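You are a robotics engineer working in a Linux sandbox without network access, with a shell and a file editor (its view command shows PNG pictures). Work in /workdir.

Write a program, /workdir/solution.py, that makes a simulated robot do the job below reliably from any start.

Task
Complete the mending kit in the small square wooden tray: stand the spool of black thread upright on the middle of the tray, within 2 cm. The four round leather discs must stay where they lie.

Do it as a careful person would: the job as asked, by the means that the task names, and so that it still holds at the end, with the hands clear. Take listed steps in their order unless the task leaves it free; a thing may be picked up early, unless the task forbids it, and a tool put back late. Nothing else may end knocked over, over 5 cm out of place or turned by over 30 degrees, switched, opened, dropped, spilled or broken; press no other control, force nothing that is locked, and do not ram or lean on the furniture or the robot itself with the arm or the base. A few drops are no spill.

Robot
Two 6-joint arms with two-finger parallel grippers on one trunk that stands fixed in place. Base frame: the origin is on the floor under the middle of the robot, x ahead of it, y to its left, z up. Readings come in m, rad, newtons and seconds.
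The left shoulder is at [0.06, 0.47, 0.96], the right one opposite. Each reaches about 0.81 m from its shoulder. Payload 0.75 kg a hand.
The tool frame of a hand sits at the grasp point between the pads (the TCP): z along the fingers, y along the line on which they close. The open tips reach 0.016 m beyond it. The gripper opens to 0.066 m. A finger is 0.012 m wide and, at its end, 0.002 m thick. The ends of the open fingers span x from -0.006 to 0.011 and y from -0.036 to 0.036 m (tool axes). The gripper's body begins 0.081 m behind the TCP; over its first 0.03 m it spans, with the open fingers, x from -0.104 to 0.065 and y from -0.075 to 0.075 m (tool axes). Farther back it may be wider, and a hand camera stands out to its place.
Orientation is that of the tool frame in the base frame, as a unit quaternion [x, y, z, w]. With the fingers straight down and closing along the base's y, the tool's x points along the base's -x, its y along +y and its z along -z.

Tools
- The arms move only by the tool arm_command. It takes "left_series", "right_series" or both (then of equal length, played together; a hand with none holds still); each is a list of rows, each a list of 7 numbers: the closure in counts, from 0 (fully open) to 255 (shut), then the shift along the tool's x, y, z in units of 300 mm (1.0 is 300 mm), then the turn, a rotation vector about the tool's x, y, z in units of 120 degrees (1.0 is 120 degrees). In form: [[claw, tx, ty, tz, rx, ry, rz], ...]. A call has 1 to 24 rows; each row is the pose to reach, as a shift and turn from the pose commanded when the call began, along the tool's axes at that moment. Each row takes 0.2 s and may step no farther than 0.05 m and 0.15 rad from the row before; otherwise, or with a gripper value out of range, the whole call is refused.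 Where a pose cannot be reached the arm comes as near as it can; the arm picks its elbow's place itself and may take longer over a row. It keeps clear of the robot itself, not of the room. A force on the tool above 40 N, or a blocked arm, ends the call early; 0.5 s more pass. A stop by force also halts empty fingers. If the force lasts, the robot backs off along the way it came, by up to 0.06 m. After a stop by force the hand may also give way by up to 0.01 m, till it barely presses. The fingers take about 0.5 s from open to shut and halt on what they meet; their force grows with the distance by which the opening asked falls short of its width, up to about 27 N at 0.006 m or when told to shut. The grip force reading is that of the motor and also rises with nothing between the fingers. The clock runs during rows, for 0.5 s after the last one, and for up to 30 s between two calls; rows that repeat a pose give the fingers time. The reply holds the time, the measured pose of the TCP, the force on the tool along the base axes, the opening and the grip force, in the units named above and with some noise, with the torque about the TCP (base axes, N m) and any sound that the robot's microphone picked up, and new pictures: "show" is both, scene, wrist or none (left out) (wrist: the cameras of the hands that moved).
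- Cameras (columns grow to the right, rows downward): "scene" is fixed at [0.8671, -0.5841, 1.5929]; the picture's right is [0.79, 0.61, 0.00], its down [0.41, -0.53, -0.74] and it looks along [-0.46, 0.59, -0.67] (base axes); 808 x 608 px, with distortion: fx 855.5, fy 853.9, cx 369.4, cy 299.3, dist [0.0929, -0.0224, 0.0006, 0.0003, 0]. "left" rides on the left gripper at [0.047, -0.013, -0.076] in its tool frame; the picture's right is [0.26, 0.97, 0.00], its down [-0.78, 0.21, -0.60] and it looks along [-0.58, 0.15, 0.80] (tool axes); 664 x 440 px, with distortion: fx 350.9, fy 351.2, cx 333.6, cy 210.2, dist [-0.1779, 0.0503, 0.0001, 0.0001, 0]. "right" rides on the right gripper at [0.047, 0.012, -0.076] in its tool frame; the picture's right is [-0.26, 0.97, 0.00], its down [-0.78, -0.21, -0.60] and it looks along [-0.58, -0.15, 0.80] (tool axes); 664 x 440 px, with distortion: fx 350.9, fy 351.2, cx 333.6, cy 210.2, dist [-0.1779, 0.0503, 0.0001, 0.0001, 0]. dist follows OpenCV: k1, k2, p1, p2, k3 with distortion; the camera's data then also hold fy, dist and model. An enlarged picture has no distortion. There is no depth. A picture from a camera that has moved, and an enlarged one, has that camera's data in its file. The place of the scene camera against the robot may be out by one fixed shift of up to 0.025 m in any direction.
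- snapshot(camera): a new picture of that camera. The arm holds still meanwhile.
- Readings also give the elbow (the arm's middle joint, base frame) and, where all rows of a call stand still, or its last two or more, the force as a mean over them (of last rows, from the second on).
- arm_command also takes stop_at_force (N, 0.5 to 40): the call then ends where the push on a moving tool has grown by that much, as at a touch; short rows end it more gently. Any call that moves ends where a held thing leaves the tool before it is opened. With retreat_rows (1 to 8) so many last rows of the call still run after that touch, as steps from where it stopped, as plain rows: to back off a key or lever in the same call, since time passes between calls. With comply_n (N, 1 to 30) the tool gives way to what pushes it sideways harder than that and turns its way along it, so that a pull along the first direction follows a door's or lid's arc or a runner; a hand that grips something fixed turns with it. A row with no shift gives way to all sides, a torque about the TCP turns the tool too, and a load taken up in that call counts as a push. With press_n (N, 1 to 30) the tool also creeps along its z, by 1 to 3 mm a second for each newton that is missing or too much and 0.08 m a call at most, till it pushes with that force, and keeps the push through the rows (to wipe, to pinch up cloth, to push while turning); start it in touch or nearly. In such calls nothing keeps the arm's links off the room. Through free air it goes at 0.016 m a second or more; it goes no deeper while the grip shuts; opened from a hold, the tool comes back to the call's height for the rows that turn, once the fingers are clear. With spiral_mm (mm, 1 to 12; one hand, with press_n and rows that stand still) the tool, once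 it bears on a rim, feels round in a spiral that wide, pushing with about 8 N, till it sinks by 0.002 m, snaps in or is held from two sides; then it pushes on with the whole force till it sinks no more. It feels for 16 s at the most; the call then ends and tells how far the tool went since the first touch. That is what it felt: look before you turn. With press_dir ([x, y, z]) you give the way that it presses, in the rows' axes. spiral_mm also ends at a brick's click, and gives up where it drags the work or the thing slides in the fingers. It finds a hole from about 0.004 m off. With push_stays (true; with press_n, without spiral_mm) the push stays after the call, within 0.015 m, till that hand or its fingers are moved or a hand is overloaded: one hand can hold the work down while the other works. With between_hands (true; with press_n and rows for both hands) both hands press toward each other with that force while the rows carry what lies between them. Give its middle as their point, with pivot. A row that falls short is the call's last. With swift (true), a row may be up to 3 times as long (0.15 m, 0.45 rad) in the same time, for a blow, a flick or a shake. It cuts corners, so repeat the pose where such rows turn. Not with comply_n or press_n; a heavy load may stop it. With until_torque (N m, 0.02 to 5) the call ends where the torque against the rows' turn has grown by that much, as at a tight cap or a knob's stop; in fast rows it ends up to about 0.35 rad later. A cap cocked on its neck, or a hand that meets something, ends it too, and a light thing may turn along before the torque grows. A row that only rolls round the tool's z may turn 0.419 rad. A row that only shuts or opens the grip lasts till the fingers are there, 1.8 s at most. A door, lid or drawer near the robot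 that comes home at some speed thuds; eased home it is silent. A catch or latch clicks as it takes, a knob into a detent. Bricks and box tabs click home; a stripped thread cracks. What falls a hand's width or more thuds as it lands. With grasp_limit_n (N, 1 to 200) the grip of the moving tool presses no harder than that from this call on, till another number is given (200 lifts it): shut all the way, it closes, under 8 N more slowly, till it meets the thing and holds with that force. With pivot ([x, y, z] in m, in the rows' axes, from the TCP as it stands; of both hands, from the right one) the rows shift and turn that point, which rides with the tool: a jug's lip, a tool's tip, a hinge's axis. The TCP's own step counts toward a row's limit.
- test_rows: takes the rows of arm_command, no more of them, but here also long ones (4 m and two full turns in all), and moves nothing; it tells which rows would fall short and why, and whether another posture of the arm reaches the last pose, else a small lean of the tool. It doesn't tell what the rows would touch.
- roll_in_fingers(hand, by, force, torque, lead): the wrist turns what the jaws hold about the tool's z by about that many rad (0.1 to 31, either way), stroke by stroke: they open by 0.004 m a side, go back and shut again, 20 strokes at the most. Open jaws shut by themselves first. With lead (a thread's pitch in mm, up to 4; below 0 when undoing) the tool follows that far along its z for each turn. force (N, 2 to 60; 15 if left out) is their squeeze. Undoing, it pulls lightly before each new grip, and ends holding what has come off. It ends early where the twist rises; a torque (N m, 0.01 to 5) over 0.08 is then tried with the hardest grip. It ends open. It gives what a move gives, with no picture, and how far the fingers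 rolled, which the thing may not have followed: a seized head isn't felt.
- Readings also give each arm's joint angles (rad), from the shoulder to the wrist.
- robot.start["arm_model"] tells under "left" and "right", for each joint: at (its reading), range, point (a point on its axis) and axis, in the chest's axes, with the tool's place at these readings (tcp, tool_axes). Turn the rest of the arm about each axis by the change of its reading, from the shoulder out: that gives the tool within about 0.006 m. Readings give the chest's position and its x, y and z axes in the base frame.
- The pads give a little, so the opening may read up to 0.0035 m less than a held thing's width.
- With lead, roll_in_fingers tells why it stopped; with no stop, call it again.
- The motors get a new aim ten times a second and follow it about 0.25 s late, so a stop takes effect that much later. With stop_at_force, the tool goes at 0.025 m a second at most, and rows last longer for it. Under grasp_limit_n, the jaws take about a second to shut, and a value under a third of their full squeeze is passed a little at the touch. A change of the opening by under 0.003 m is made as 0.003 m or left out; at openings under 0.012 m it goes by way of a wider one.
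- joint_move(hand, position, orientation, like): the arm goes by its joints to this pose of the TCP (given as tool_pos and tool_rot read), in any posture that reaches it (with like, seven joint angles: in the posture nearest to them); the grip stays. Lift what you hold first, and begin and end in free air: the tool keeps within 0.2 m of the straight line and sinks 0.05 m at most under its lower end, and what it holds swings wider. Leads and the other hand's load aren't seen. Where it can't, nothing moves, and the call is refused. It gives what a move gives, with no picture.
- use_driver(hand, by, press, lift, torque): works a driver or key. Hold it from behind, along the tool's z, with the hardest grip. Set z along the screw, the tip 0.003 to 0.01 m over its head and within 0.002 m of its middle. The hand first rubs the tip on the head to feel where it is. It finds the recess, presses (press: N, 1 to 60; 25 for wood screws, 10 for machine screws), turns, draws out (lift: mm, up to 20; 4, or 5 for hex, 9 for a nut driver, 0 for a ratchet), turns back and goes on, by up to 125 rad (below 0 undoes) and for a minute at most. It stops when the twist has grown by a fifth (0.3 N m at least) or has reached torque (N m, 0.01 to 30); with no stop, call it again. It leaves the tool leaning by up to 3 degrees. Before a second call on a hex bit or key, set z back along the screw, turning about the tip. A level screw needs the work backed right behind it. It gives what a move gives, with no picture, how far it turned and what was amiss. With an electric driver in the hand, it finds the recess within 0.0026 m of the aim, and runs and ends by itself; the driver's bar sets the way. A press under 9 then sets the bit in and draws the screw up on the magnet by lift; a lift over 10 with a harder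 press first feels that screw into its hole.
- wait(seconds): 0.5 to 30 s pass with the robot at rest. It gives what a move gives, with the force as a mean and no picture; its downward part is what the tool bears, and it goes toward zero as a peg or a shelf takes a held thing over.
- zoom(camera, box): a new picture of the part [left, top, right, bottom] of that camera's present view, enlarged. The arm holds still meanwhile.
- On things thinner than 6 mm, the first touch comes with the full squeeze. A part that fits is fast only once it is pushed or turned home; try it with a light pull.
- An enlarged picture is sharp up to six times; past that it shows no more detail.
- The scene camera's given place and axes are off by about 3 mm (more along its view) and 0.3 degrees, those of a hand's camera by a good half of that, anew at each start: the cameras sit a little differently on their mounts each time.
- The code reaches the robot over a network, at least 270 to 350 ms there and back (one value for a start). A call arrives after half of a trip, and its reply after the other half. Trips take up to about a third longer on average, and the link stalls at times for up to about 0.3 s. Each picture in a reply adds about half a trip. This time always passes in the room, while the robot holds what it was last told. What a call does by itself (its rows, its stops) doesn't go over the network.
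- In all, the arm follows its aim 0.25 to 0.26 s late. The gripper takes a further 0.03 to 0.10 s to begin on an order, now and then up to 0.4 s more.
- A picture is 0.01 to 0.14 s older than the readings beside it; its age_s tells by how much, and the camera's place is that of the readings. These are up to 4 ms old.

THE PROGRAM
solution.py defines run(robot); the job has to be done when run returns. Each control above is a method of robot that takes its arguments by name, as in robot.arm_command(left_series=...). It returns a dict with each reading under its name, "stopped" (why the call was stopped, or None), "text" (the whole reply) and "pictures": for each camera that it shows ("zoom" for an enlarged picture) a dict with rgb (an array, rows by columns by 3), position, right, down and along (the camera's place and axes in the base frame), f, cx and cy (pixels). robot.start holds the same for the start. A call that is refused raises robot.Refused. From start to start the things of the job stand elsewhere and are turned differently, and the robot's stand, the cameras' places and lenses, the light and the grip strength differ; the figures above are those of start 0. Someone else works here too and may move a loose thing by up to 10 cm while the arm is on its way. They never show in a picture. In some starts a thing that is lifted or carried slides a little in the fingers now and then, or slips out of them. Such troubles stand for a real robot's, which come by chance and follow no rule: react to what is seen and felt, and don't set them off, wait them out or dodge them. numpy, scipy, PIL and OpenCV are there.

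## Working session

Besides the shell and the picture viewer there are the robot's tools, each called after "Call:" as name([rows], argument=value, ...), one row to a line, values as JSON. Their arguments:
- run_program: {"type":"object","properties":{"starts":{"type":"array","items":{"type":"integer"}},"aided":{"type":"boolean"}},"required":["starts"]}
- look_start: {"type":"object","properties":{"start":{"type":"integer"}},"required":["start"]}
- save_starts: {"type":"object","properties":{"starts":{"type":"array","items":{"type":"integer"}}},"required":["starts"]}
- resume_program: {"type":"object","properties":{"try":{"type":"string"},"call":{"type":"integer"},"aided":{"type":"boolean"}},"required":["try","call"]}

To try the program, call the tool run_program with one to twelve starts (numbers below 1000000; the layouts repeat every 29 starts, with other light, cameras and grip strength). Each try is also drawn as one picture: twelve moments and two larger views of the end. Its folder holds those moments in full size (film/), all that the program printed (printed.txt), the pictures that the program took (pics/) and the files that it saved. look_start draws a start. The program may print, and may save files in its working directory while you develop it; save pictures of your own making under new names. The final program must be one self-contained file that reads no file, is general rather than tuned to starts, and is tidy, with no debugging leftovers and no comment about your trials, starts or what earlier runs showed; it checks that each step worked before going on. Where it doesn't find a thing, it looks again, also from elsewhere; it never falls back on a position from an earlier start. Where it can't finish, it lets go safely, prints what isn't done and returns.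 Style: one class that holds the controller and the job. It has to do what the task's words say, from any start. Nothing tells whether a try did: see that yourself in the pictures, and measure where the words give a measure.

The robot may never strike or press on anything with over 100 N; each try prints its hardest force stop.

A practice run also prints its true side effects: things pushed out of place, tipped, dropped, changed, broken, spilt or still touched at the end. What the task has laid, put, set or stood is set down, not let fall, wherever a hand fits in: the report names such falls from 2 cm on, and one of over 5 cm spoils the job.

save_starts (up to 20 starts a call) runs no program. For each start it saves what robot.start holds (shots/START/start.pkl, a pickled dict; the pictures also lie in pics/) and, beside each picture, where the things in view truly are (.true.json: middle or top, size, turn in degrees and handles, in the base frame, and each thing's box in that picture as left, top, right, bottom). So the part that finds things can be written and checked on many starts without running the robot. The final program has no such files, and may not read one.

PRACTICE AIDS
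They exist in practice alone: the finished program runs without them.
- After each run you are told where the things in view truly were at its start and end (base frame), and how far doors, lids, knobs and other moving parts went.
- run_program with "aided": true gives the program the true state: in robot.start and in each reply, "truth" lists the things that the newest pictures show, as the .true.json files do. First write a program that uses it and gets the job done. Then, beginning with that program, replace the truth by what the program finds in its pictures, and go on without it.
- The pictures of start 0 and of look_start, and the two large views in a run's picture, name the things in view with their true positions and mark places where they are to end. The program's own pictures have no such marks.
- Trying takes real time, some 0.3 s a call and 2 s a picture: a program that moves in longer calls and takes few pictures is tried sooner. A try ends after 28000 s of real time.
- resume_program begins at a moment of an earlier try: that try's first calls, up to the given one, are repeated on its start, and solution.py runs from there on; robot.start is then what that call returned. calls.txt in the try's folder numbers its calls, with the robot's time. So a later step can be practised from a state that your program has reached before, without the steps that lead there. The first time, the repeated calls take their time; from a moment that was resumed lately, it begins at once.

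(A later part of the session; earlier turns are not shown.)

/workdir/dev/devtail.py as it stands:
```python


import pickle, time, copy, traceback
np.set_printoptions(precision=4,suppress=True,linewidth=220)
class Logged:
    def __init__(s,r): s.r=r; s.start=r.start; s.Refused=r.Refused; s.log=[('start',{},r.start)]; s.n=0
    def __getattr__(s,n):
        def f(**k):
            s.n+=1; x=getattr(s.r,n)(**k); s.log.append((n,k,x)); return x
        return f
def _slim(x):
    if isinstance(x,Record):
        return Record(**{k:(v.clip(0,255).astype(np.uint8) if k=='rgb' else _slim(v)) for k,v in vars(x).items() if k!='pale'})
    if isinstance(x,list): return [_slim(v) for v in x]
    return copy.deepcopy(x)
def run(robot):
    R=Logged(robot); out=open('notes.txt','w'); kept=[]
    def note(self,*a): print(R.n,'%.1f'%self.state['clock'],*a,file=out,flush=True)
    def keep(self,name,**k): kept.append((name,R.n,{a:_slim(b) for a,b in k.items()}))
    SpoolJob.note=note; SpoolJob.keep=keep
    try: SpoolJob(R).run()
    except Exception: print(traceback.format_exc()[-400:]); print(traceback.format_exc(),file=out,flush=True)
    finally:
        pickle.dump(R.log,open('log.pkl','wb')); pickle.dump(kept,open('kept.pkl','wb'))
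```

```bash
cd /workdir/dev; wc -l p*.py devtail.py; cat build.sh; cat p1_head.py; cat p2_see.py
```

```text
   74 p1_head.py
  338 p2_see.py
   97 p3_room.py
  154 p4_kin.py
  563 p5_job.py
   24 devtail.py
 1250 total
cd /workdir/dev; cat p[0-9]_*.py devtail.py > ../solution.py; python -c "compile(open('/workdir/solution.py').read(),'s','exec')"
"""Stands the spool of thread upright on the middle of the wooden tray."""
from itertools import combinations, product
from types import SimpleNamespace as Record

import cv2
import numpy as np
from scipy import ndimage
from scipy.optimize import least_squares
from scipy.spatial.transform import Rotation

UP = np.array([0.0, 0.0, 1.0])
TABLE_Z = 0.75
JOINTS = [0, 1, 3, 4, 5, 6]
ATTEMPTS = 8
GOOD_OFFSET = 0.012

# The hand and its moves, in metres.
FULL_OPENING, NARROW_OPENING, EMPTY_OPENING = 0.066, 0.034, 0.007
STAND_OFF = 0.07
STRAIGHT_ELBOW = 1.0
# Up to these leans of the hand, its camera sees the spool well enough, and also the ground round its foot.
SPOOL_SEEN, FOOT_SEEN = np.radians(47), np.radians(35)
# Ways to grip: how far above the spool's middle, how far toward the fingertips, and how much each is liked.
GRIPS = [(0.017, 0.003, 0.003), (0.02, 0.007, 0.0)]
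FAST, CARRY, SLOW = 0.03, 0.02, 0.008

# The map of the table: its first corner, its cells' size and their numbers.
MAP_CORNER, MAP_CELL, MAP_SHAPE = np.array([0.15, -0.6, TABLE_Z]), 0.004, (200, 300, 48)
SURVEY_HALF = 0.19
TABLE_MIDDLE = np.array([0.55, 0.0, TABLE_Z])
SWEEP = [np.array([x, y, TABLE_Z]) for x in (0.45, 0.65) for y in (-0.3, -0.1, 0.1, 0.3)]

# The things, in metres.
SPOOL_HALF, FLANGE_RADIUS, FLANGE_THICK, THREAD_RADIUS = 0.028, 0.0102, 0.0054, 0.0085
TRAY_HALF, TRAY_CORNER, TRAY_RIM, TRAY_FLOOR = 0.0525, 0.011, 0.012, 0.004
DISC_RADIUS, DISC_OFFSET, DISC_EDGE = 0.018, 0.027, 0.0058
WOOD = (215, 175, 115)
DISCS = [((1, 1), (175, 45, 50)), ((1, -1), (170, 112, 70)),
         ((-1, -1), (235, 230, 220)), ((-1, 1), (62, 58, 62))]

# Corners of a finger's blade and of its root: tool x, distance from the pad, tool z.
FINGER_PARTS = [
    [(x, u, z) for x, thick, z in [(-0.001, 0.003, 0.016), (0.011, 0.003, 0.016),
                                   (0.022, 0.018, -0.04), (-0.022, 0.02, -0.058)] for u in (0, thick)],
    [(x, u, z) for x, z in [(0.022, -0.04), (0.033, -0.053), (0.03, -0.068), (-0.024, -0.068),
                            (-0.022, -0.058)] for u in (0, 0.022)]]


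def unit(v):
    return v / np.maximum(np.linalg.norm(v, axis=-1, keepdims=True), 1e-9)


def turn(vector):
    return Rotation.from_rotvec(vector).as_matrix()


def turn_vector(matrix):
    return Rotation.from_matrix(matrix).as_rotvec()


def angle_between(a, b):
    return np.arccos(np.clip(np.sum(unit(a) * unit(b), axis=-1), -1, 1))


def heading(angle):
    return np.stack([np.cos(angle), np.sin(angle), 0 * angle], -1)


def frame_about(axis):
    """A rotation matrix whose third column is the given axis."""
    side = unit(np.cross(np.eye(3)[np.argmin(np.abs(axis))], axis))
    return np.column_stack([side, np.cross(axis, side), axis])


# ---------------------------------------------------------------- pictures

def make_view(picture):
    """A picture without distortion, with its pinhole camera and the mask of its usable pixels."""
    rows, cols = picture["rgb"].shape[:2]
    dist = np.asarray(picture.get("dist", np.zeros(5)), float)
    lens = np.array([[picture["f"], 0, picture["cx"]], [0, picture.get("fy", picture["f"]), picture["cy"]], [0, 0, 1]])
    pad = int(0.08 * cols) if dist[0] < 0 else 0
    f, centre = picture["f"], np.array([picture["cx"], picture["cy"]]) + pad
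    pinhole = np.array([[f, 0, centre[0]], [0, f, centre[1]], [0, 0, 1]])
    u, v = cv2.initUndistortRectifyMap(lens, dist, None, pinhole, (cols + 2 * pad, rows + 2 * pad), cv2.CV_32FC1)
    rgb = cv2.remap(np.ascontiguousarray(picture["rgb"]), u, v, cv2.INTER_CUBIC, borderMode=cv2.BORDER_REPLICATE)
    rgb = cv2.GaussianBlur(rgb.astype(np.float32), (0, 0), 0.6)
    return Record(rgb=rgb, pale=(rgb.min(2) + rgb[..., 1]) / 2, f=f, centre=centre, lens=(lens, dist), size=(cols, rows),
                  usable=((u >= 0) & (v >= 0) & (u <= cols - 1) & (v <= rows - 1)).astype(np.uint8),
                  position=np.array(picture["position"], float),
                  axes=np.array([picture["right"], picture["down"], picture["along"]], float))


def project(view, points):
    local = (points - view.position) @ view.axes.T
    return local[..., :2] / np.maximum(local[..., 2:], 1e-3) * view.f + view.centre


def rays(view, pixels):
    flat = (pixels - view.centre) / view.f
    return unit(np.concatenate([flat, np.ones_like(flat[..., :1])], -1) @ view.axes)


def on_level(view, pixels, z):
    """Where the rays through the pixels come down to height z."""
    ray = rays(view, pixels)
    return view.position + ray * ((z - view.position[2]) / np.minimum(ray[..., 2], -0.02))[..., None]


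def sample(image, pixels):
    """The image's values at these pixels; zero outside it."""
    flat = np.clip(pixels.reshape(-1, 2), -9, 9999).astype(np.float32)
    grid = np.resize(flat, (len(flat) // 1024 + 1, 1024, 2))
    values = cv2.remap(image, grid, None, cv2.INTER_LINEAR)
    return values.reshape(-1, *image.shape[2:])[:len(flat)].reshape(pixels.shape[:-1] + image.shape[2:])


def mask_out(view, corners, margin):
    """Marks the outline of a convex body as not usable."""
    outline = cv2.convexHull(np.clip(project(view, corners), -5000, 5000).astype(np.int32))
    cv2.fillConvexPoly(view.usable, outline, 0)
    cv2.polylines(view.usable, [outline], True, 0, margin)


def outline_in_picture(view, outline, origin, axes):
    """A model's edge points, their pixels, the directions across the edges there and the colour steps to expect."""
    points, across, step = outline((view.position - origin) @ axes)
    places, across = origin + points @ axes.T, across @ axes.T
    pixels = project(view, places)
    edge = project(view, places + 1e-4 * np.cross(across, unit(places - view.position))) - pixels
    normal = unit(edge[:, ::-1] * [1, -1])
    normal *= np.sign(np.sum(normal * (project(view, places + 1e-4 * across) - pixels), 1))[:, None]
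    return points, pixels, normal, step


def edge_contrast(view, pixels, normal, step, half):
    """How strongly the expected colour step shows at each of several pixels for every edge point."""
    inner, outer = (sample(view.rgb, pixels + side * half * normal[:, None]) for side in (-1, 1))
    return np.sum((inner - outer) * step[:, None], 2) / (np.maximum(inner, outer).mean(2) + 40)


def slide_outline(view, outline, origin, axes, reach, blur):
    """Slides a model across the view, by up to reach metres, to where most of its edges show within blur."""
    points, _, normal, step = outline_in_picture(view, outline, origin, axes)
    scale = view.f / ((origin - view.position) @ view.axes[2])
    half = max(blur * scale, 1.5)
    steps = np.arange(-reach, reach, 0.7 * half / scale)
    places = origin + np.stack(np.meshgrid(steps, steps), -1).reshape(-1, 2) @ frame_about(unit(origin - view.position)).T[:2]
    pixels = project(view, places + (points @ axes.T)[:, None])
    seen = sample(view.usable, pixels) > 0
    share = np.mean(np.where(seen, np.clip(edge_contrast(view, pixels, normal, step, half) / 0.3, -0.2, 1), 0.2), 0)
    return places[np.argmax(share)]


def fit_outline(view, outline, origin, axes, prior, reach):
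    """Moves a model until its outline lies on the picture's edges.

    outline(eye) gives, in the model's frame, edge points, the directions across these edges and
    the colour step to expect there. prior(origin, axes) gives further residuals in units of their
    spread. Returns the pose, each point's agreement (nan where hidden) and the points.
    """
    bloom = 0.0
    for span in np.maximum(reach * np.array([1, 0.7, 0.5, 0.35, 0.25, 0, 0]), 2.0):
        points, pixels, normal, step = outline_in_picture(view, outline, origin, axes)
        offsets = np.linspace(-1, 1, 25) * span
        line = pixels[:, None] + normal[:, None] * offsets[:, None]
        contrast = edge_contrast(view, line, normal, step, max(span / 10, 0.8))
        best = np.argmax(contrast * (1 - 0.4 * (offsets / span) ** 2), 1)
        strength = contrast[np.arange(len(best)), best]
        peak = np.maximum(contrast - 0.6 * strength[:, None], 1e-9) * (np.abs(np.arange(25) - best[:, None]) <= 5)
        found = peak @ offsets / peak.sum(1)
        seen = sample(view.usable, line).min(1) > 0
        weight = np.clip(strength / 0.2, 0, 1) * seen * (best > 0) * (best < 24)
        target, glare = pixels + normal * found[:, None], np.sign(step.sum(1))

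        def residuals(x):
            moved, turned = origin + x[:3], turn(x[3:6]) @ axes
            gap = np.sum((project(view, moved + points @ turned.T) - target) * normal, 1) + (bloom + x[6]) * glare
            return np.concatenate([gap, prior(moved, turned), x[:3] / 0.05, x[3:6], [(bloom + x[6]) / 0.4]])

        x = np.zeros(7)
        slope = np.column_stack([(residuals(1e-5 * e) - residuals(x)) / 1e-5 for e in np.eye(7)])
        for _ in range(4):
            gaps = residuals(x)
            w = np.ones(len(gaps))
            w[:len(points)] = weight / (1 + (gaps[:len(points)] / (0.35 * span)) ** 2) / (0.6 * span) ** 2
            information = slope.T @ (slope * w[:, None])
            x -= np.linalg.solve(information, slope.T @ (w * gaps))
        agreement = weight * np.exp(-(residuals(x)[:len(points)] / 1.3) ** 2)
        origin, axes, bloom = origin + x[:3], turn(x[3:6]) @ axes, bloom + x[6]
    return Record(origin=origin, axes=axes, axis=axes[:, 2], agreement=np.where(seen, agreement, np.nan), points=points)


def known_mean(values, default=0.0):
    known = values[~np.isnan(values)]
    return known.mean() if len(known) > 3 else default


# ---------------------------------------------------------------- the spool

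def spool_parts(eye, points):
    """What the rays from the eye through the points meet first: 0 nothing, 1 a flange, 2 the thread."""
    ray = points - eye
    a, b = np.sum(ray[:, :2] ** 2, 1), ray[:, :2] @ eye[:2]
    rise = np.where(np.abs(ray[:, 2]) < 1e-9, 1e-9, ray[:, 2])
    inner = SPOOL_HALF - FLANGE_THICK
    nearest, part = np.full(len(ray), np.inf), np.zeros(len(ray), int)
    for radius, low, high, label in [(FLANGE_RADIUS, inner, SPOOL_HALF, 1), (THREAD_RADIUS, -inner, inner, 2),
                                     (FLANGE_RADIUS, -SPOOL_HALF, -inner, 1)]:
        root = np.sqrt(np.maximum(b * b - a * (eye[:2] @ eye[:2] - radius ** 2), 0))
        ends = (low - eye[2]) / rise, (high - eye[2]) / rise
        enter, leave = np.maximum((-b - root) / a, np.minimum(*ends)), np.minimum((-b + root) / a, np.maximum(*ends))
        first = (enter < leave) & (enter < nearest)
        nearest[first], part[first] = enter[first], label
    return part


def spool_outline(eye):
    """The visible borders of the spool's pale flanges and dark thread, each pointing to its darker side."""
    inner = SPOOL_HALF - FLANGE_THICK
    facing = np.arctan2(eye[1], eye[0])
    ring = heading(facing + np.linspace(0, 2 * np.pi, 36, endpoint=False))
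    points, tangents = [], []
    for radius, z in [(FLANGE_RADIUS, SPOOL_HALF), (FLANGE_RADIUS, inner), (THREAD_RADIUS, inner)]:
        for end in (-1, 1):
            points.append(ring * radius + UP * z * end)
            tangents.append(np.cross(UP, ring))
    middle = SPOOL_HALF - FLANGE_THICK / 2
    for radius, levels in [(FLANGE_RADIUS, [end * middle + d for end in (-1, 1) for d in (-0.001, 0.001)]),
                           (THREAD_RADIUS, np.linspace(-0.019, 0.019, 8))]:
        for side in (-1, 1):
            graze = facing + side * np.arccos(min(radius / np.hypot(eye[0], eye[1]), 1))
            points.append(heading(graze) * radius + np.outer(levels, UP))
            tangents.append(np.tile(UP, (len(levels), 1)))
    points = np.concatenate(points)
    across = unit(np.cross(np.concatenate(tangents), points - eye))
    near, far = ([spool_parts(eye, points + s * gap * across) for s in (-1, 1)] for gap in (5e-5, 6e-4))
    keep = (near[0] != near[1]) & (near[0] == far[0]) & (near[1] == far[1])
    paleness = np.array([1, 2, 0])
    across *= np.sign(paleness[near[0]] - paleness[near[1]])[:, None]
    return points[keep], across[keep], np.tile([0.1, 0.5, 0.4], (keep.sum(), 1))


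def spool_likeness(view, centres, axes):
    """How much the picture looks like the spool (0 to 1) for each of many poses."""
    toward = unit(view.position - centres)
    axes = axes * np.where(np.sum(axes * toward, 1) < 0, -1, 1)[:, None]
    side = unit(np.cross(axes, toward))
    front = np.cross(side, axes)
    middle = SPOOL_HALF - FLANGE_THICK / 2

    def shade(points):
        pixels = project(view, points)
        return sample(view.pale, pixels), sample(view.usable, pixels).astype(np.float32)

    def around_flange(end, angles, inset):
        centre = centres + end * middle * axes
        sight = unit(view.position - centre)
        rise = np.abs(np.sum(axes * sight, 1))
        height = FLANGE_RADIUS * rise + FLANGE_THICK / 2 * np.sqrt(1 - np.minimum(rise, 1) ** 2)
        lengthwise = np.cross(sight, side) * (height - inset)[:, None]
        return shade(centre[:, None] + side[:, None] * ((FLANGE_RADIUS - inset) * np.cos(angles))[:, None]
                     + lengthwise[:, None] * np.sin(angles)[:, None])

    def share(values, seen):
        return (np.sum(np.clip(values, 0, 1) * seen, 1) + 0.3 * np.sum(1 - seen, 1)) / seen.shape[1]

    circle, arc = np.linspace(0, 2 * np.pi, 12, endpoint=False), np.linspace(-2.8, -0.34, 5)
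    (cap, cap_seen), (beside_cap, _) = around_flange(1, circle, 0.002), around_flange(1, circle, -0.0025)
    (foot, foot_seen), (beside_foot, _) = around_flange(-1, arc, 0.0018), around_flange(-1, arc, -0.0025)
    spots = np.array([(0.0068 if s else 0.0085, s, z) for s in (-0.005, 0, 0.005) for z in (-0.017, -0.006, 0.005, 0.015)])
    thread, thread_seen = shade(centres[:, None] + spots @ np.stack([front, side, axes], 1))
    level = np.maximum(np.median(cap, 1), 60)[:, None]
    dark = np.sort(thread, 1)[:, -2:-1]
    even = share((cap - dark) / np.maximum(level - dark, 1) / 0.7, cap_seen)
    return (share((level - thread) / level / 0.4, thread_seen) ** 3 * even
            * (0.45 * share((cap - beside_cap) / level / 0.4, cap_seen)
               + 0.35 * share((foot - dark) / level / 0.3, foot_seen)
               + 0.2 * share((foot - beside_foot) / level / 0.3, foot_seen)))


def spool_guesses(view, lying, within, levels, count):
    """The likeliest poses (centre, axis) of a spool that stands or lies on one of the levels."""
    bright = cv2.erode(view.pale, np.ones((2, 2))) > np.maximum(1.35 * ndimage.minimum_filter(view.pale, 41) + 25, 70)
    pixels = np.argwhere(bright & (view.usable > 0))[:, ::-1].astype(float)
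    end_z = FLANGE_RADIUS if lying else 2 * SPOOL_HALF - FLANGE_THICK / 2
    ends = on_level(view, pixels, np.mean(levels) + end_z)
    keep = np.flatnonzero(within(ends))
    if not len(keep):
        return []
    cell = 0.002 if lying else 0.0013
    pixels = pixels[keep[np.unique(np.round(ends[keep, :2] / cell) @ [1e4, 1], return_index=True)[1]]]
    ends = np.concatenate([on_level(view, pixels, z + end_z) for z in levels])
    directions = heading(np.linspace(0, 2 * np.pi, 72, endpoint=False)) if lying else UP[None]
    ends, axes = np.repeat(ends, len(directions), 0), np.tile(directions, (len(ends), 1))
    centres = ends - (SPOOL_HALF - FLANGE_THICK / 2) * axes
    level = sample(view.pale, project(view, ends))
    front = unit(np.cross(np.cross(axes, view.position - centres), axes)) * THREAD_RADIUS
    keep = np.sum(axes * (view.position - centres), 1) > 0
    for along in (-0.012, 0.0, 0.012):
        keep &= sample(view.pale, project(view, centres + front + along * axes)) < 0.85 * level
    if lying:
        keep &= sample(view.pale, project(view, 2 * centres - ends + front)) > 0.45 * level
    centres, axes = centres[keep], axes[keep]
    likeness = np.concatenate([np.zeros(0)] + [spool_likeness(view, centres[i:i + 20000], axes[i:i + 20000])
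                                               for i in range(0, len(centres), 20000)])
    guesses = []
    while len(guesses) < count and likeness.max(initial=0) > 0.3:
        best = np.argmax(likeness)
        guesses.append((centres[best], axes[best]))
        likeness[angle_between(centres - view.position, centres[best] - view.position)
                 < 0.008 / np.linalg.norm(centres[best] - view.position)] = 0
    return guesses


def fit_spool(view, centre, axis, tilt_spread=0.1, depth_spread=0.03, reach=0.003):
    """The spool's exact pose near a guess; score tells how like the spool it looks, match how well its edges fit."""
    def prior(origin, axes):
        return np.concatenate([(origin - centre) / depth_spread, (axes[:, 2] - axis) / tilt_spread])

    scale = view.f / np.linalg.norm(centre - view.position)
    fit = fit_outline(view, spool_outline, centre, frame_about(axis), prior, max(reach * scale, 3))
    ends = [known_mean(fit.agreement[fit.points[:, 2] * end > 0.021], 0.3) for end in (-1, 1)]
    fit.score = np.sqrt(spool_likeness(view, fit.origin[None], fit.axis[None])[0] * np.mean(ends))
    fit.seams = [known_mean(fit.agreement[np.isclose(fit.points[:, 2], end * (SPOOL_HALF - FLANGE_THICK))]) for end in (-1, 1)]
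    fit.match = (np.mean(fit.seams) + known_mean(fit.agreement)) / 2
    return fit


def track_spool(view, centre, axis, reach):
    """Finds the spool again no farther than reach from where it is expected."""
    sight = unit(centre - view.position)
    starts = [slide_outline(view, spool_outline, centre + depth * sight, frame_about(axis), reach, 0.0007) for depth in (-0.007, 0, 0.007)]
    best = max((fit_spool(view, start, axis, 0.06, 0.01, span) for start in starts for span in (0.0015, 0.003)),
               key=lambda fit: fit.match)
    return max(best, fit_spool(view, best.origin, best.axis, 0.06, 0.01, 0.001), key=lambda fit: fit.match)


# ---------------------------------------------------------------- the tray

def rounded_square(half, corner, count):
    """Points on a square with round corners, and their outward normals."""
    straight = np.linspace(-1, 1, count) * (half - corner)
    bend = heading(np.radians([22.5, 45, 67.5]))
    points = np.concatenate([np.column_stack([half + 0 * straight, straight, 0 * straight]),
                             bend * corner + np.array([1, 1, 0]) * (half - corner)])
    normals = np.concatenate([np.tile([1.0, 0, 0], (count, 1)), bend])
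    quarters = [turn(UP * k * np.pi / 2).T for k in range(4)]
    return np.concatenate([points @ q for q in quarters]), np.concatenate([normals @ q for q in quarters])


def tray_outline(eye):
    """The tray's silhouette and the borders of its discs, with the colour step across each."""
    rim, normals = rounded_square(TRAY_HALF, TRAY_CORNER, 12)
    away = np.sum(normals * (rim - eye), 1) > 0
    points = [rim + np.where(away[:, None], UP * (TRAY_RIM - 0.0004) - normals * 0.0006, UP * 0.0005 - normals * 0.0005)]
    across, steps = [normals], [np.tile([0.6, 0.4, 0.0], (len(rim), 1))]
    ring = heading(np.linspace(0, 2 * np.pi, 24, endpoint=False))
    for corner, colour in DISCS:
        border = np.array([*corner, 0]) * DISC_OFFSET + ring * DISC_RADIUS
        border[:, 2] = np.where(np.sum(ring * (border - eye), 1) > 0, DISC_EDGE, TRAY_FLOOR)
        at_rim = border + (eye - border) * ((TRAY_RIM - border[:, 2]) / (eye[2] - border[:, 2]))[:, None]
        clear = np.abs(at_rim[:, :2]).max(1) < TRAY_HALF - 0.006
        step = np.subtract(colour, WOOD)
        points.append(border[clear])
        across.append(ring[clear])
        steps.append(np.tile(step / np.abs(step).sum() * 1.3, (clear.sum(), 1)))
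    points = np.concatenate(points)
    return points, unit(np.cross(np.cross(UP, np.concatenate(across)), eye - points)), np.concatenate(steps)


def tray_guess(view, middle, half):
    """The best match (centre, yaw, likeness) of the tray's pattern within a square of the table."""
    cell, reach = 0.002, 30
    grid = np.arange(-half - reach * cell, half + reach * cell, cell)
    level = np.stack(np.broadcast_arrays(middle[0] + grid[:, None], middle[1] + grid, TABLE_Z + 0.006), -1)
    pixels = project(view, level)
    plan, seen = sample(view.rgb, pixels), sample(view.usable, pixels) > 0
    plan[~seen] = 70
    x, y = np.meshgrid(*[np.arange(-reach, reach + 1) * cell] * 2, indexing="ij")
    best = (-1.0, None, 0.0)
    for yaw in np.radians(np.arange(0, 360, 8)):
        u, v = x * np.cos(yaw) + y * np.sin(yaw), y * np.cos(yaw) - x * np.sin(yaw)
        pattern = np.full(x.shape + (3,), 45, np.float32)
        pattern[np.maximum(np.abs(u), np.abs(v)) < TRAY_HALF] = WOOD
        for (a, b), colour in DISCS:
            pattern[np.hypot(u - a * DISC_OFFSET, v - b * DISC_OFFSET) < DISC_RADIUS] = colour
        match = cv2.matchTemplate(plan, cv2.GaussianBlur(pattern, (0, 0), 1), cv2.TM_CCOEFF_NORMED)
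        i, j = np.unravel_index(np.argmax(match), match.shape)
        if match[i, j] > best[0]:
            best = (match[i, j], level[i + reach, j + reach] * [1, 1, 0] + UP * TABLE_Z, yaw)
    return best[1], turn(UP * best[2]), best[0]


def fit_tray(view, centre, axes, tilt_spread=0.1, depth_spread=0.03, reach=0.007):
    """The tray's exact pose near a guess, with a score from 0 to 1."""
    def prior(origin, turned):
        return np.concatenate([(origin - centre) / depth_spread, (turned[:, 2] - axes[:, 2]) / tilt_spread])

    scale = view.f / np.linalg.norm(centre - view.position)
    fit = fit_outline(view, tray_outline, centre, axes, prior, max(reach * scale, 4))
    fit.score = np.nansum(fit.agreement) / max(np.sum(~np.isnan(fit.agreement)), 40)
    return fit


def track_tray(view, centre, axes, reach):
    """Finds the tray again no farther than reach from where it is expected, even if only a part of it shows."""
    sight = unit(centre - view.position)
    starts = [slide_outline(view, tray_outline, centre + depth * sight, axes, reach, 0.0015) for depth in np.linspace(-0.014, 0.014, 5)]
    best = max((fit_tray(view, start, axes, 0.03, 0.01, 0.004) for start in starts), key=lambda fit: fit.score)
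    return fit_tray(view, best.origin, best.axes, 0.03, 0.01, 0.002)
```

```bash
cd /workdir/dev; cat p3_room.py; cat p4_kin.py
```

```text
# ---------------------------------------------------------------- what else stands on the table

def relief(views, middle):
    """Points on the surfaces round a spot of the table, found by sweeping a level plane through the views."""
    cell = 0.00125
    count = int(2 * (SURVEY_HALF + 0.02) / cell)
    levels = np.arange(TABLE_Z - 0.012, TABLE_Z + 0.15, 0.004)

    def plan_to_picture(view, z):
        corner = np.append(middle[:2] - cell * count / 2, z)
        lens = np.array([[view.f, 0, view.centre[0]], [0, view.f, view.centre[1]], [0, 0, 1]])
        return lens @ view.axes @ np.column_stack([[cell, 0, 0], [0, cell, 0], corner - view.position])

    def in_plan(view, image, z):
        return cv2.warpPerspective(image, plan_to_picture(view, z), (count, count),
                                   flags=cv2.INTER_LINEAR | cv2.WARP_INVERSE_MAP)

    def window(a, b):
        return cv2.GaussianBlur(cv2.transform(a * b, np.ones((1, 3))), (0, 0), 2.2)

    details = [np.log(view.rgb + 25) - cv2.GaussianBlur(np.log(view.rgb + 25), (0, 0), 3.5) for view in views]
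    masks = [cv2.erode(view.usable, np.ones((11, 11))) for view in views]
    agreement = []
    for z in levels:
        plans = [in_plan(view, detail, z) for view, detail in zip(views, details)]
        seen = [in_plan(view, mask, z) for view, mask in zip(views, masks)]
        power = [window(plan, plan) + 0.002 for plan in plans]
        pairs = [(2 * window(plans[a], plans[b]) / (power[a] + power[b]), seen[a] * seen[b])
                 for a, b in combinations(range(len(views)), 2)]
        agreement.append(sum(match * both for match, both in pairs) / (sum(both for _, both in pairs) + np.float32(0.2)))
    heights = []
    for view, mask in zip(views, masks):
        volume = np.array([cv2.warpPerspective(match, np.diag([0.5, 0.5, 1]) @ plan_to_picture(view, z), mask[::2, ::2].shape[::-1])
                           for match, z in zip(agreement, levels)]) * mask[::2, ::2]
        best, top = volume.argmax(0), volume.max(0)
        rival = np.max(volume * (np.abs(np.arange(len(levels))[:, None, None] - best) > 4), 0)
        heights.append(np.where((top > 0.45) & (top > rival + 0.1), levels[best], 0).astype(np.float32))
    points = []
    for view, height in zip(views, heights):
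        found = on_level(view, np.argwhere(height)[:, ::-1] * 2.0, height[height > 0])
        votes = sum(np.abs(sample(other_height, np.round(project(other, found) / 2)) - found[:, 2]) < 0.006
                    for other, other_height in zip(views, heights))
        points.append(found[(votes > 1) & (np.abs(found - middle)[:, :2].max(1) < SURVEY_HALF)])
    return np.concatenate(points)


def map_cells(points):
    """The index of each point's cell in the map of the table."""
    cells = np.clip(np.round((points - MAP_CORNER) / MAP_CELL).astype(int), 0, np.subtract(MAP_SHAPE, 1))
    return tuple(np.moveaxis(cells, -1, 0))


def map_places(z):
    """The middles of the map's cells at height z."""
    x, y = np.indices(MAP_SHAPE[:2]) * MAP_CELL + MAP_CORNER[:2, None, None]
    return np.stack([x, y, np.full(x.shape, z)], -1)


def height_map(points):
    """The top of the things in each cell, without stray points and without what lies flat."""
    counts = np.zeros(MAP_SHAPE, np.float32)
    np.add.at(counts, map_cells(points), 1)
    solid = (counts > 0) & (ndimage.uniform_filter(counts, 3) * 27 > 24)
    solid[..., :5] = False
    parts, _ = ndimage.label(ndimage.binary_dilation(solid))
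    solid &= np.bincount(parts.ravel(), solid.ravel())[parts] > 25
    return ndimage.grey_closing(np.max(solid * np.arange(MAP_SHAPE[2]), 2), 3) * MAP_CELL + TABLE_Z


def distance_field(heights):
    """For each cell of the map, the distance to what the hand must not touch; below 0 inside it.

    The map makes things a little too fat, but leaves holes in glaring ones, and it hardly shows
    pins that stick out of tall things: these get a crown.
    """
    heights = np.nan_to_num(heights, nan=TABLE_Z)
    levels = TABLE_Z + np.arange(MAP_SHAPE[2]) * MAP_CELL
    tall = ndimage.binary_fill_holes(ndimage.binary_opening(heights > TABLE_Z + 0.065))
    low = ndimage.grey_closing(ndimage.median_filter(np.where(tall, TABLE_Z, heights), 3), 7)
    solid = levels < np.where(tall, np.maximum(heights, TABLE_Z + 0.1), low - 0.002)[..., None]
    solid |= ndimage.binary_dilation(tall)[..., None] & (np.abs(levels - TABLE_Z - 0.104) < 0.01)
    if not solid.any():
        return np.ones(MAP_SHAPE)
    return np.where(solid, 2 - ndimage.distance_transform_edt(solid), 1 + ndimage.distance_transform_edt(~solid)) * MAP_CELL


def bare_table(view):
    """For each cell of the map: 1 where the view shows the table's plain dark cover, -1 something else, 0 nothing."""
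    light = np.log(cv2.GaussianBlur(view.rgb, (0, 0), 1.2) + 25)
    rough = np.max(ndimage.morphological_gradient(light, (5, 5, 1)), 2)
    pixels = project(view, map_places(TABLE_Z))
    light, rough, seen = sample(light, pixels), sample(rough, pixels), sample(view.usable, pixels) > 0
    darker = seen & (light.mean(2) <= np.percentile(light.mean(2)[seen], 40))
    apart = light - np.median(light[darker], 0)
    return seen * np.where((rough < 0.25) & (np.ptp(apart, axis=2) < 0.2) & (np.abs(apart.mean(2)) < 0.55), 1, -1)


# ---------------------------------------------------------------- the arms

def describe_arm(start, hand):
    """An arm's links, limits and camera from the robot's own data, with first guesses of its joints' errors.

    lag is by how much a joint's reading differs from its command when it turns forward and backward;
    offset is by how much the joint truly differs from its reading.
    """
    model = start["arm_model"][hand]
    points = np.array(model["point"])
    upper, fore = points[3] - points[1], points[5] - points[3]
    mirror = np.sign(model["axis"][0][2])
    limits = np.array(model["range"])[JOINTS]
    eye = np.subtract(start["pictures"][hand]["position"], start[hand + "_tool_pos"])
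    return Record(hand=hand, shoulder=points[1] + start["chest position"], upper=np.linalg.norm(upper),
                  fore=np.linalg.norm(fore), wrist=np.linalg.norm(np.array(model["tcp"]) - points[5]),
                  crook=model["at"][3] - angle_between(upper, fore), signs=np.array([mirror, 1, 1, mirror, 1, mirror]),
                  low=np.maximum(limits[:, 0], [-1.9, -1.0, 0.44, -2.5, 0.17, -3.05]),
                  high=np.minimum(limits[:, 1] - 0.005, [1.9, 2.0, 2.4, 2.5, 2.1, 3.05]),
                  eye=Rotation.from_quat(start[hand + "_tool_rot"]).inv().apply(eye),
                  lag=np.array([[-0.004, 0.008, -0.008, -0.003, 0.0, -0.005], [0.004, 0.046, 0.014, 0.003, 0.014, 0.005]]),
                  offset=np.zeros(6), sightings=[], command=None, claw=0, load=None, parked=False, setbacks=0)


def tool_pose(arm, q):
    """Forward kinematics: the tool's position and axes for rows of six joint angles."""
    upper = Rotation.from_euler("ZY", np.stack([q[..., 0], q[..., 1] + arm.crook], -1))
    fore = Rotation.from_euler("ZY", np.stack([q[..., 0], q[..., 1] + q[..., 2]], -1))
    tool = fore * Rotation.from_euler("ZYZ", q[..., 3:])
    return (arm.shoulder + upper.apply(UP) * arm.upper + fore.apply(UP) * arm.fore + tool.apply(UP) * arm.wrist,
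            tool.as_matrix())


def joint_angles(arm, position, axes, limited=True):
    """Inverse kinematics, with the elbow up and the wrist bent forward; gives the readings to aim for.

    Limited, an arm that does not reach the pose falls short of it toward its shoulder.
    """
    wrist = position - arm.wrist * axes[..., 2] - arm.shoulder
    waist, slope = np.arctan2(wrist[..., 1], wrist[..., 0]), angle_between(wrist, UP)
    bend = np.arccos(np.clip((np.sum(wrist ** 2, -1) - arm.upper ** 2 - arm.fore ** 2) / (2 * arm.upper * arm.fore), -1, 1))
    if limited:
        past_shoulder_stop = slope - (arm.high[1] + arm.offset[1] + arm.crook)
        bend = np.maximum(bend, np.maximum(arm.low[2] + arm.offset[2] - arm.crook, past_shoulder_stop * (1 + arm.upper / arm.fore)))
    upper = slope - np.arctan2(arm.fore * np.sin(bend), arm.upper + arm.fore * np.cos(bend))
    m = np.swapaxes(Rotation.from_euler("ZY", np.stack([waist, upper + bend], -1)).as_matrix(), -1, -2) @ axes
    q = np.stack([waist, upper - arm.crook, bend + arm.crook, np.arctan2(m[..., 1, 2], m[..., 0, 2]),
                  np.arccos(np.clip(m[..., 2, 2], -1, 1)), np.arctan2(m[..., 2, 1], -m[..., 2, 0])], -1) - arm.offset
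    return np.clip(q, arm.low, arm.high) if limited else q


def joint_room(arm, position, axes):
    """About how far, in metres, the tool could still shift from these poses; below 0 out of reach."""
    q = joint_angles(arm, position, axes, limited=False)
    return np.min(np.minimum(q - arm.low, arm.high - q) * [0.3, 0.13, 0.06, 0.05, 0.07, 0.05], -1)


def leaning(yaw, lean):
    """Tool axes with the fingers leaning from straight down toward the direction yaw."""
    return Rotation.from_euler("ZY", [yaw, np.pi - lean]).as_matrix()


def bearing(arm, place):
    return np.arctan2(place[1] - arm.shoulder[1], place[0] - arm.shoulder[0])


def distance_from(arm, place):
    return np.linalg.norm((place - arm.shoulder)[:2])


def viewpoint(arm, place, distance, above_tips, yaw=0.0, aside=0.0):
    """The steepest pose in reach from which the hand's camera sees a place past the fingertips."""
    sight = unit([0.005 + above_tips, aside, 0.016] - arm.eye)
    axes = np.array([leaning(bearing(arm, place) + yaw, lean) for lean in np.radians(np.arange(8, 50, 2))])
    positions = place - axes @ (arm.eye + distance * sight)
    best = np.argmax(np.minimum(joint_room(arm, positions, axes), 0.02))
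    return positions[best], axes[best]


def straight(arm, start, position, axes):
    """Joint angles along the straight line from the joint angles start to a pose."""
    here, facing = tool_pose(arm, start + arm.offset)
    share = np.linspace(0, 1, 12)[1:, None]
    path = joint_angles(arm, here + share * (position - here), turn(share * turn_vector(axes @ facing.T)) @ facing)
    return np.vstack([start, path])


def paced(arm, path, step):
    """The path cut into rows of about this length, with a gentle start and end."""
    lengths = np.linalg.norm(np.diff(tool_pose(arm, path)[0], axis=0), axis=1)
    along = np.append(0, np.cumsum(np.maximum(lengths, np.abs(np.diff(path, axis=0)).max(1) / 6) + 1e-9))
    share = np.linspace(0, 1, int(along[-1] / step) + 4)[1:]
    share = 0.5 * share + 0.25 * (1 - np.cos(np.pi * share))
    return np.column_stack([np.interp(share * along[-1], along, angles) for angles in path.T])


def hand_points(opening):
    """Points on the fingers, the rail, the camera and the housing, in the tool frame."""
    points = []
    for z in np.linspace(0.016, -0.08, 13):
        back = np.interp(-z, [-0.016, 0.058, 0.08], [-0.001, -0.023, -0.025])
        front = np.interp(-z, [-0.016, 0.04, 0.055, 0.08], [0.011, 0.022, 0.033, 0.03])
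        thick = np.interp(-z, [-0.016, 0.045], [0.003, 0.022])
        points += [(x, side * (opening / 2 + thick), z) for x in np.linspace(back, front, 5) for side in (-1, 1)]
        points += [(front, side * opening / 2, z) for side in (-1, 1)]
    rail = [(x, -0.081) for x in np.linspace(-0.035, 0.034, 6)] + [(0.034, -0.105), (-0.104, -0.085)]
    points += [(x, y, z) for x, z in rail for y in np.linspace(-0.075, 0.075, 13)]
    points += [(x, y, z) for x, z in [(0.045, -0.072), (0.065, -0.08), (0.06, -0.1), (0.04, -0.14)]
               for y in np.linspace(-0.027, 0.027, 5)]
    return np.array(points)


def spool_points(pose):
    """Points on the rims of the spool's ends."""
    ring = heading(np.linspace(0, 2 * np.pi, 8, endpoint=False)) * FLANGE_RADIUS
    return pose.origin + np.vstack([ring + SPOOL_HALF * UP, ring - SPOOL_HALF * UP]) @ frame_about(pose.axis).T


def holding(lean, height, depth):
    """The spool's pose in the tool frame when the fingers meet its axis at this angle, height above its middle and depth."""
    axis = -np.array([np.sin(lean), 0, np.cos(lean)])
    pinch = np.array([0.0045, 0, depth])
    return Record(origin=pinch - height * axis, axis=axis, pinch=pinch, height=height)


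def lean_of(hold):
    """The angle between the fingers and the axis of the spool that they hold."""
    return np.arctan2(-hold.axis[0], -hold.axis[2])


def pitched(axes, angle):
    """Tool axes turned about the line on which the fingers close, so that the hand's camera looks farther down."""
    return axes @ turn([0, max(angle, 0), 0])


def poses_round(hold, centre, axis):
    """All the tool poses, round the spool's axis, that put the held spool at this place."""
    spins = turn(np.outer(np.radians(np.arange(0, 360, 3)), axis))
    axes = spins @ frame_about(axis) @ frame_about(hold.axis).T
    return centre - axes @ hold.origin, axes


def resting_angles(arm, camera):
    """Joint angles that keep the arm high up, on its own side and out of the camera's view of the table."""
    yaws = np.sign(arm.shoulder[1]) * np.arange(0, 0.91, 0.1)
    q = joint_angles(arm, arm.shoulder + 0.28 * heading(yaws) + 0.12 * UP, np.array([leaning(yaw, 0.0) for yaw in yaws]))
    tips = tool_pose(arm, q)[0]
    elbows = arm.shoulder + arm.upper * Rotation.from_euler("ZY", q[:, :2] + [0, arm.crook]).apply(UP)
    links = np.concatenate([np.linspace(a, tips + arm.wrist * UP, 6) for a in (elbows, tips)]) - camera
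    sights = unit(map_places(TABLE_Z)[50:151:10, 80:221:10].reshape(-1, 3) - camera)
    hidden = np.linalg.norm(np.cross(links[:, :, None], sights), axis=-1).min(0) < 0.1
    return q[np.argmin(hidden.mean(1) + 0.02 * np.abs(yaws))]
```

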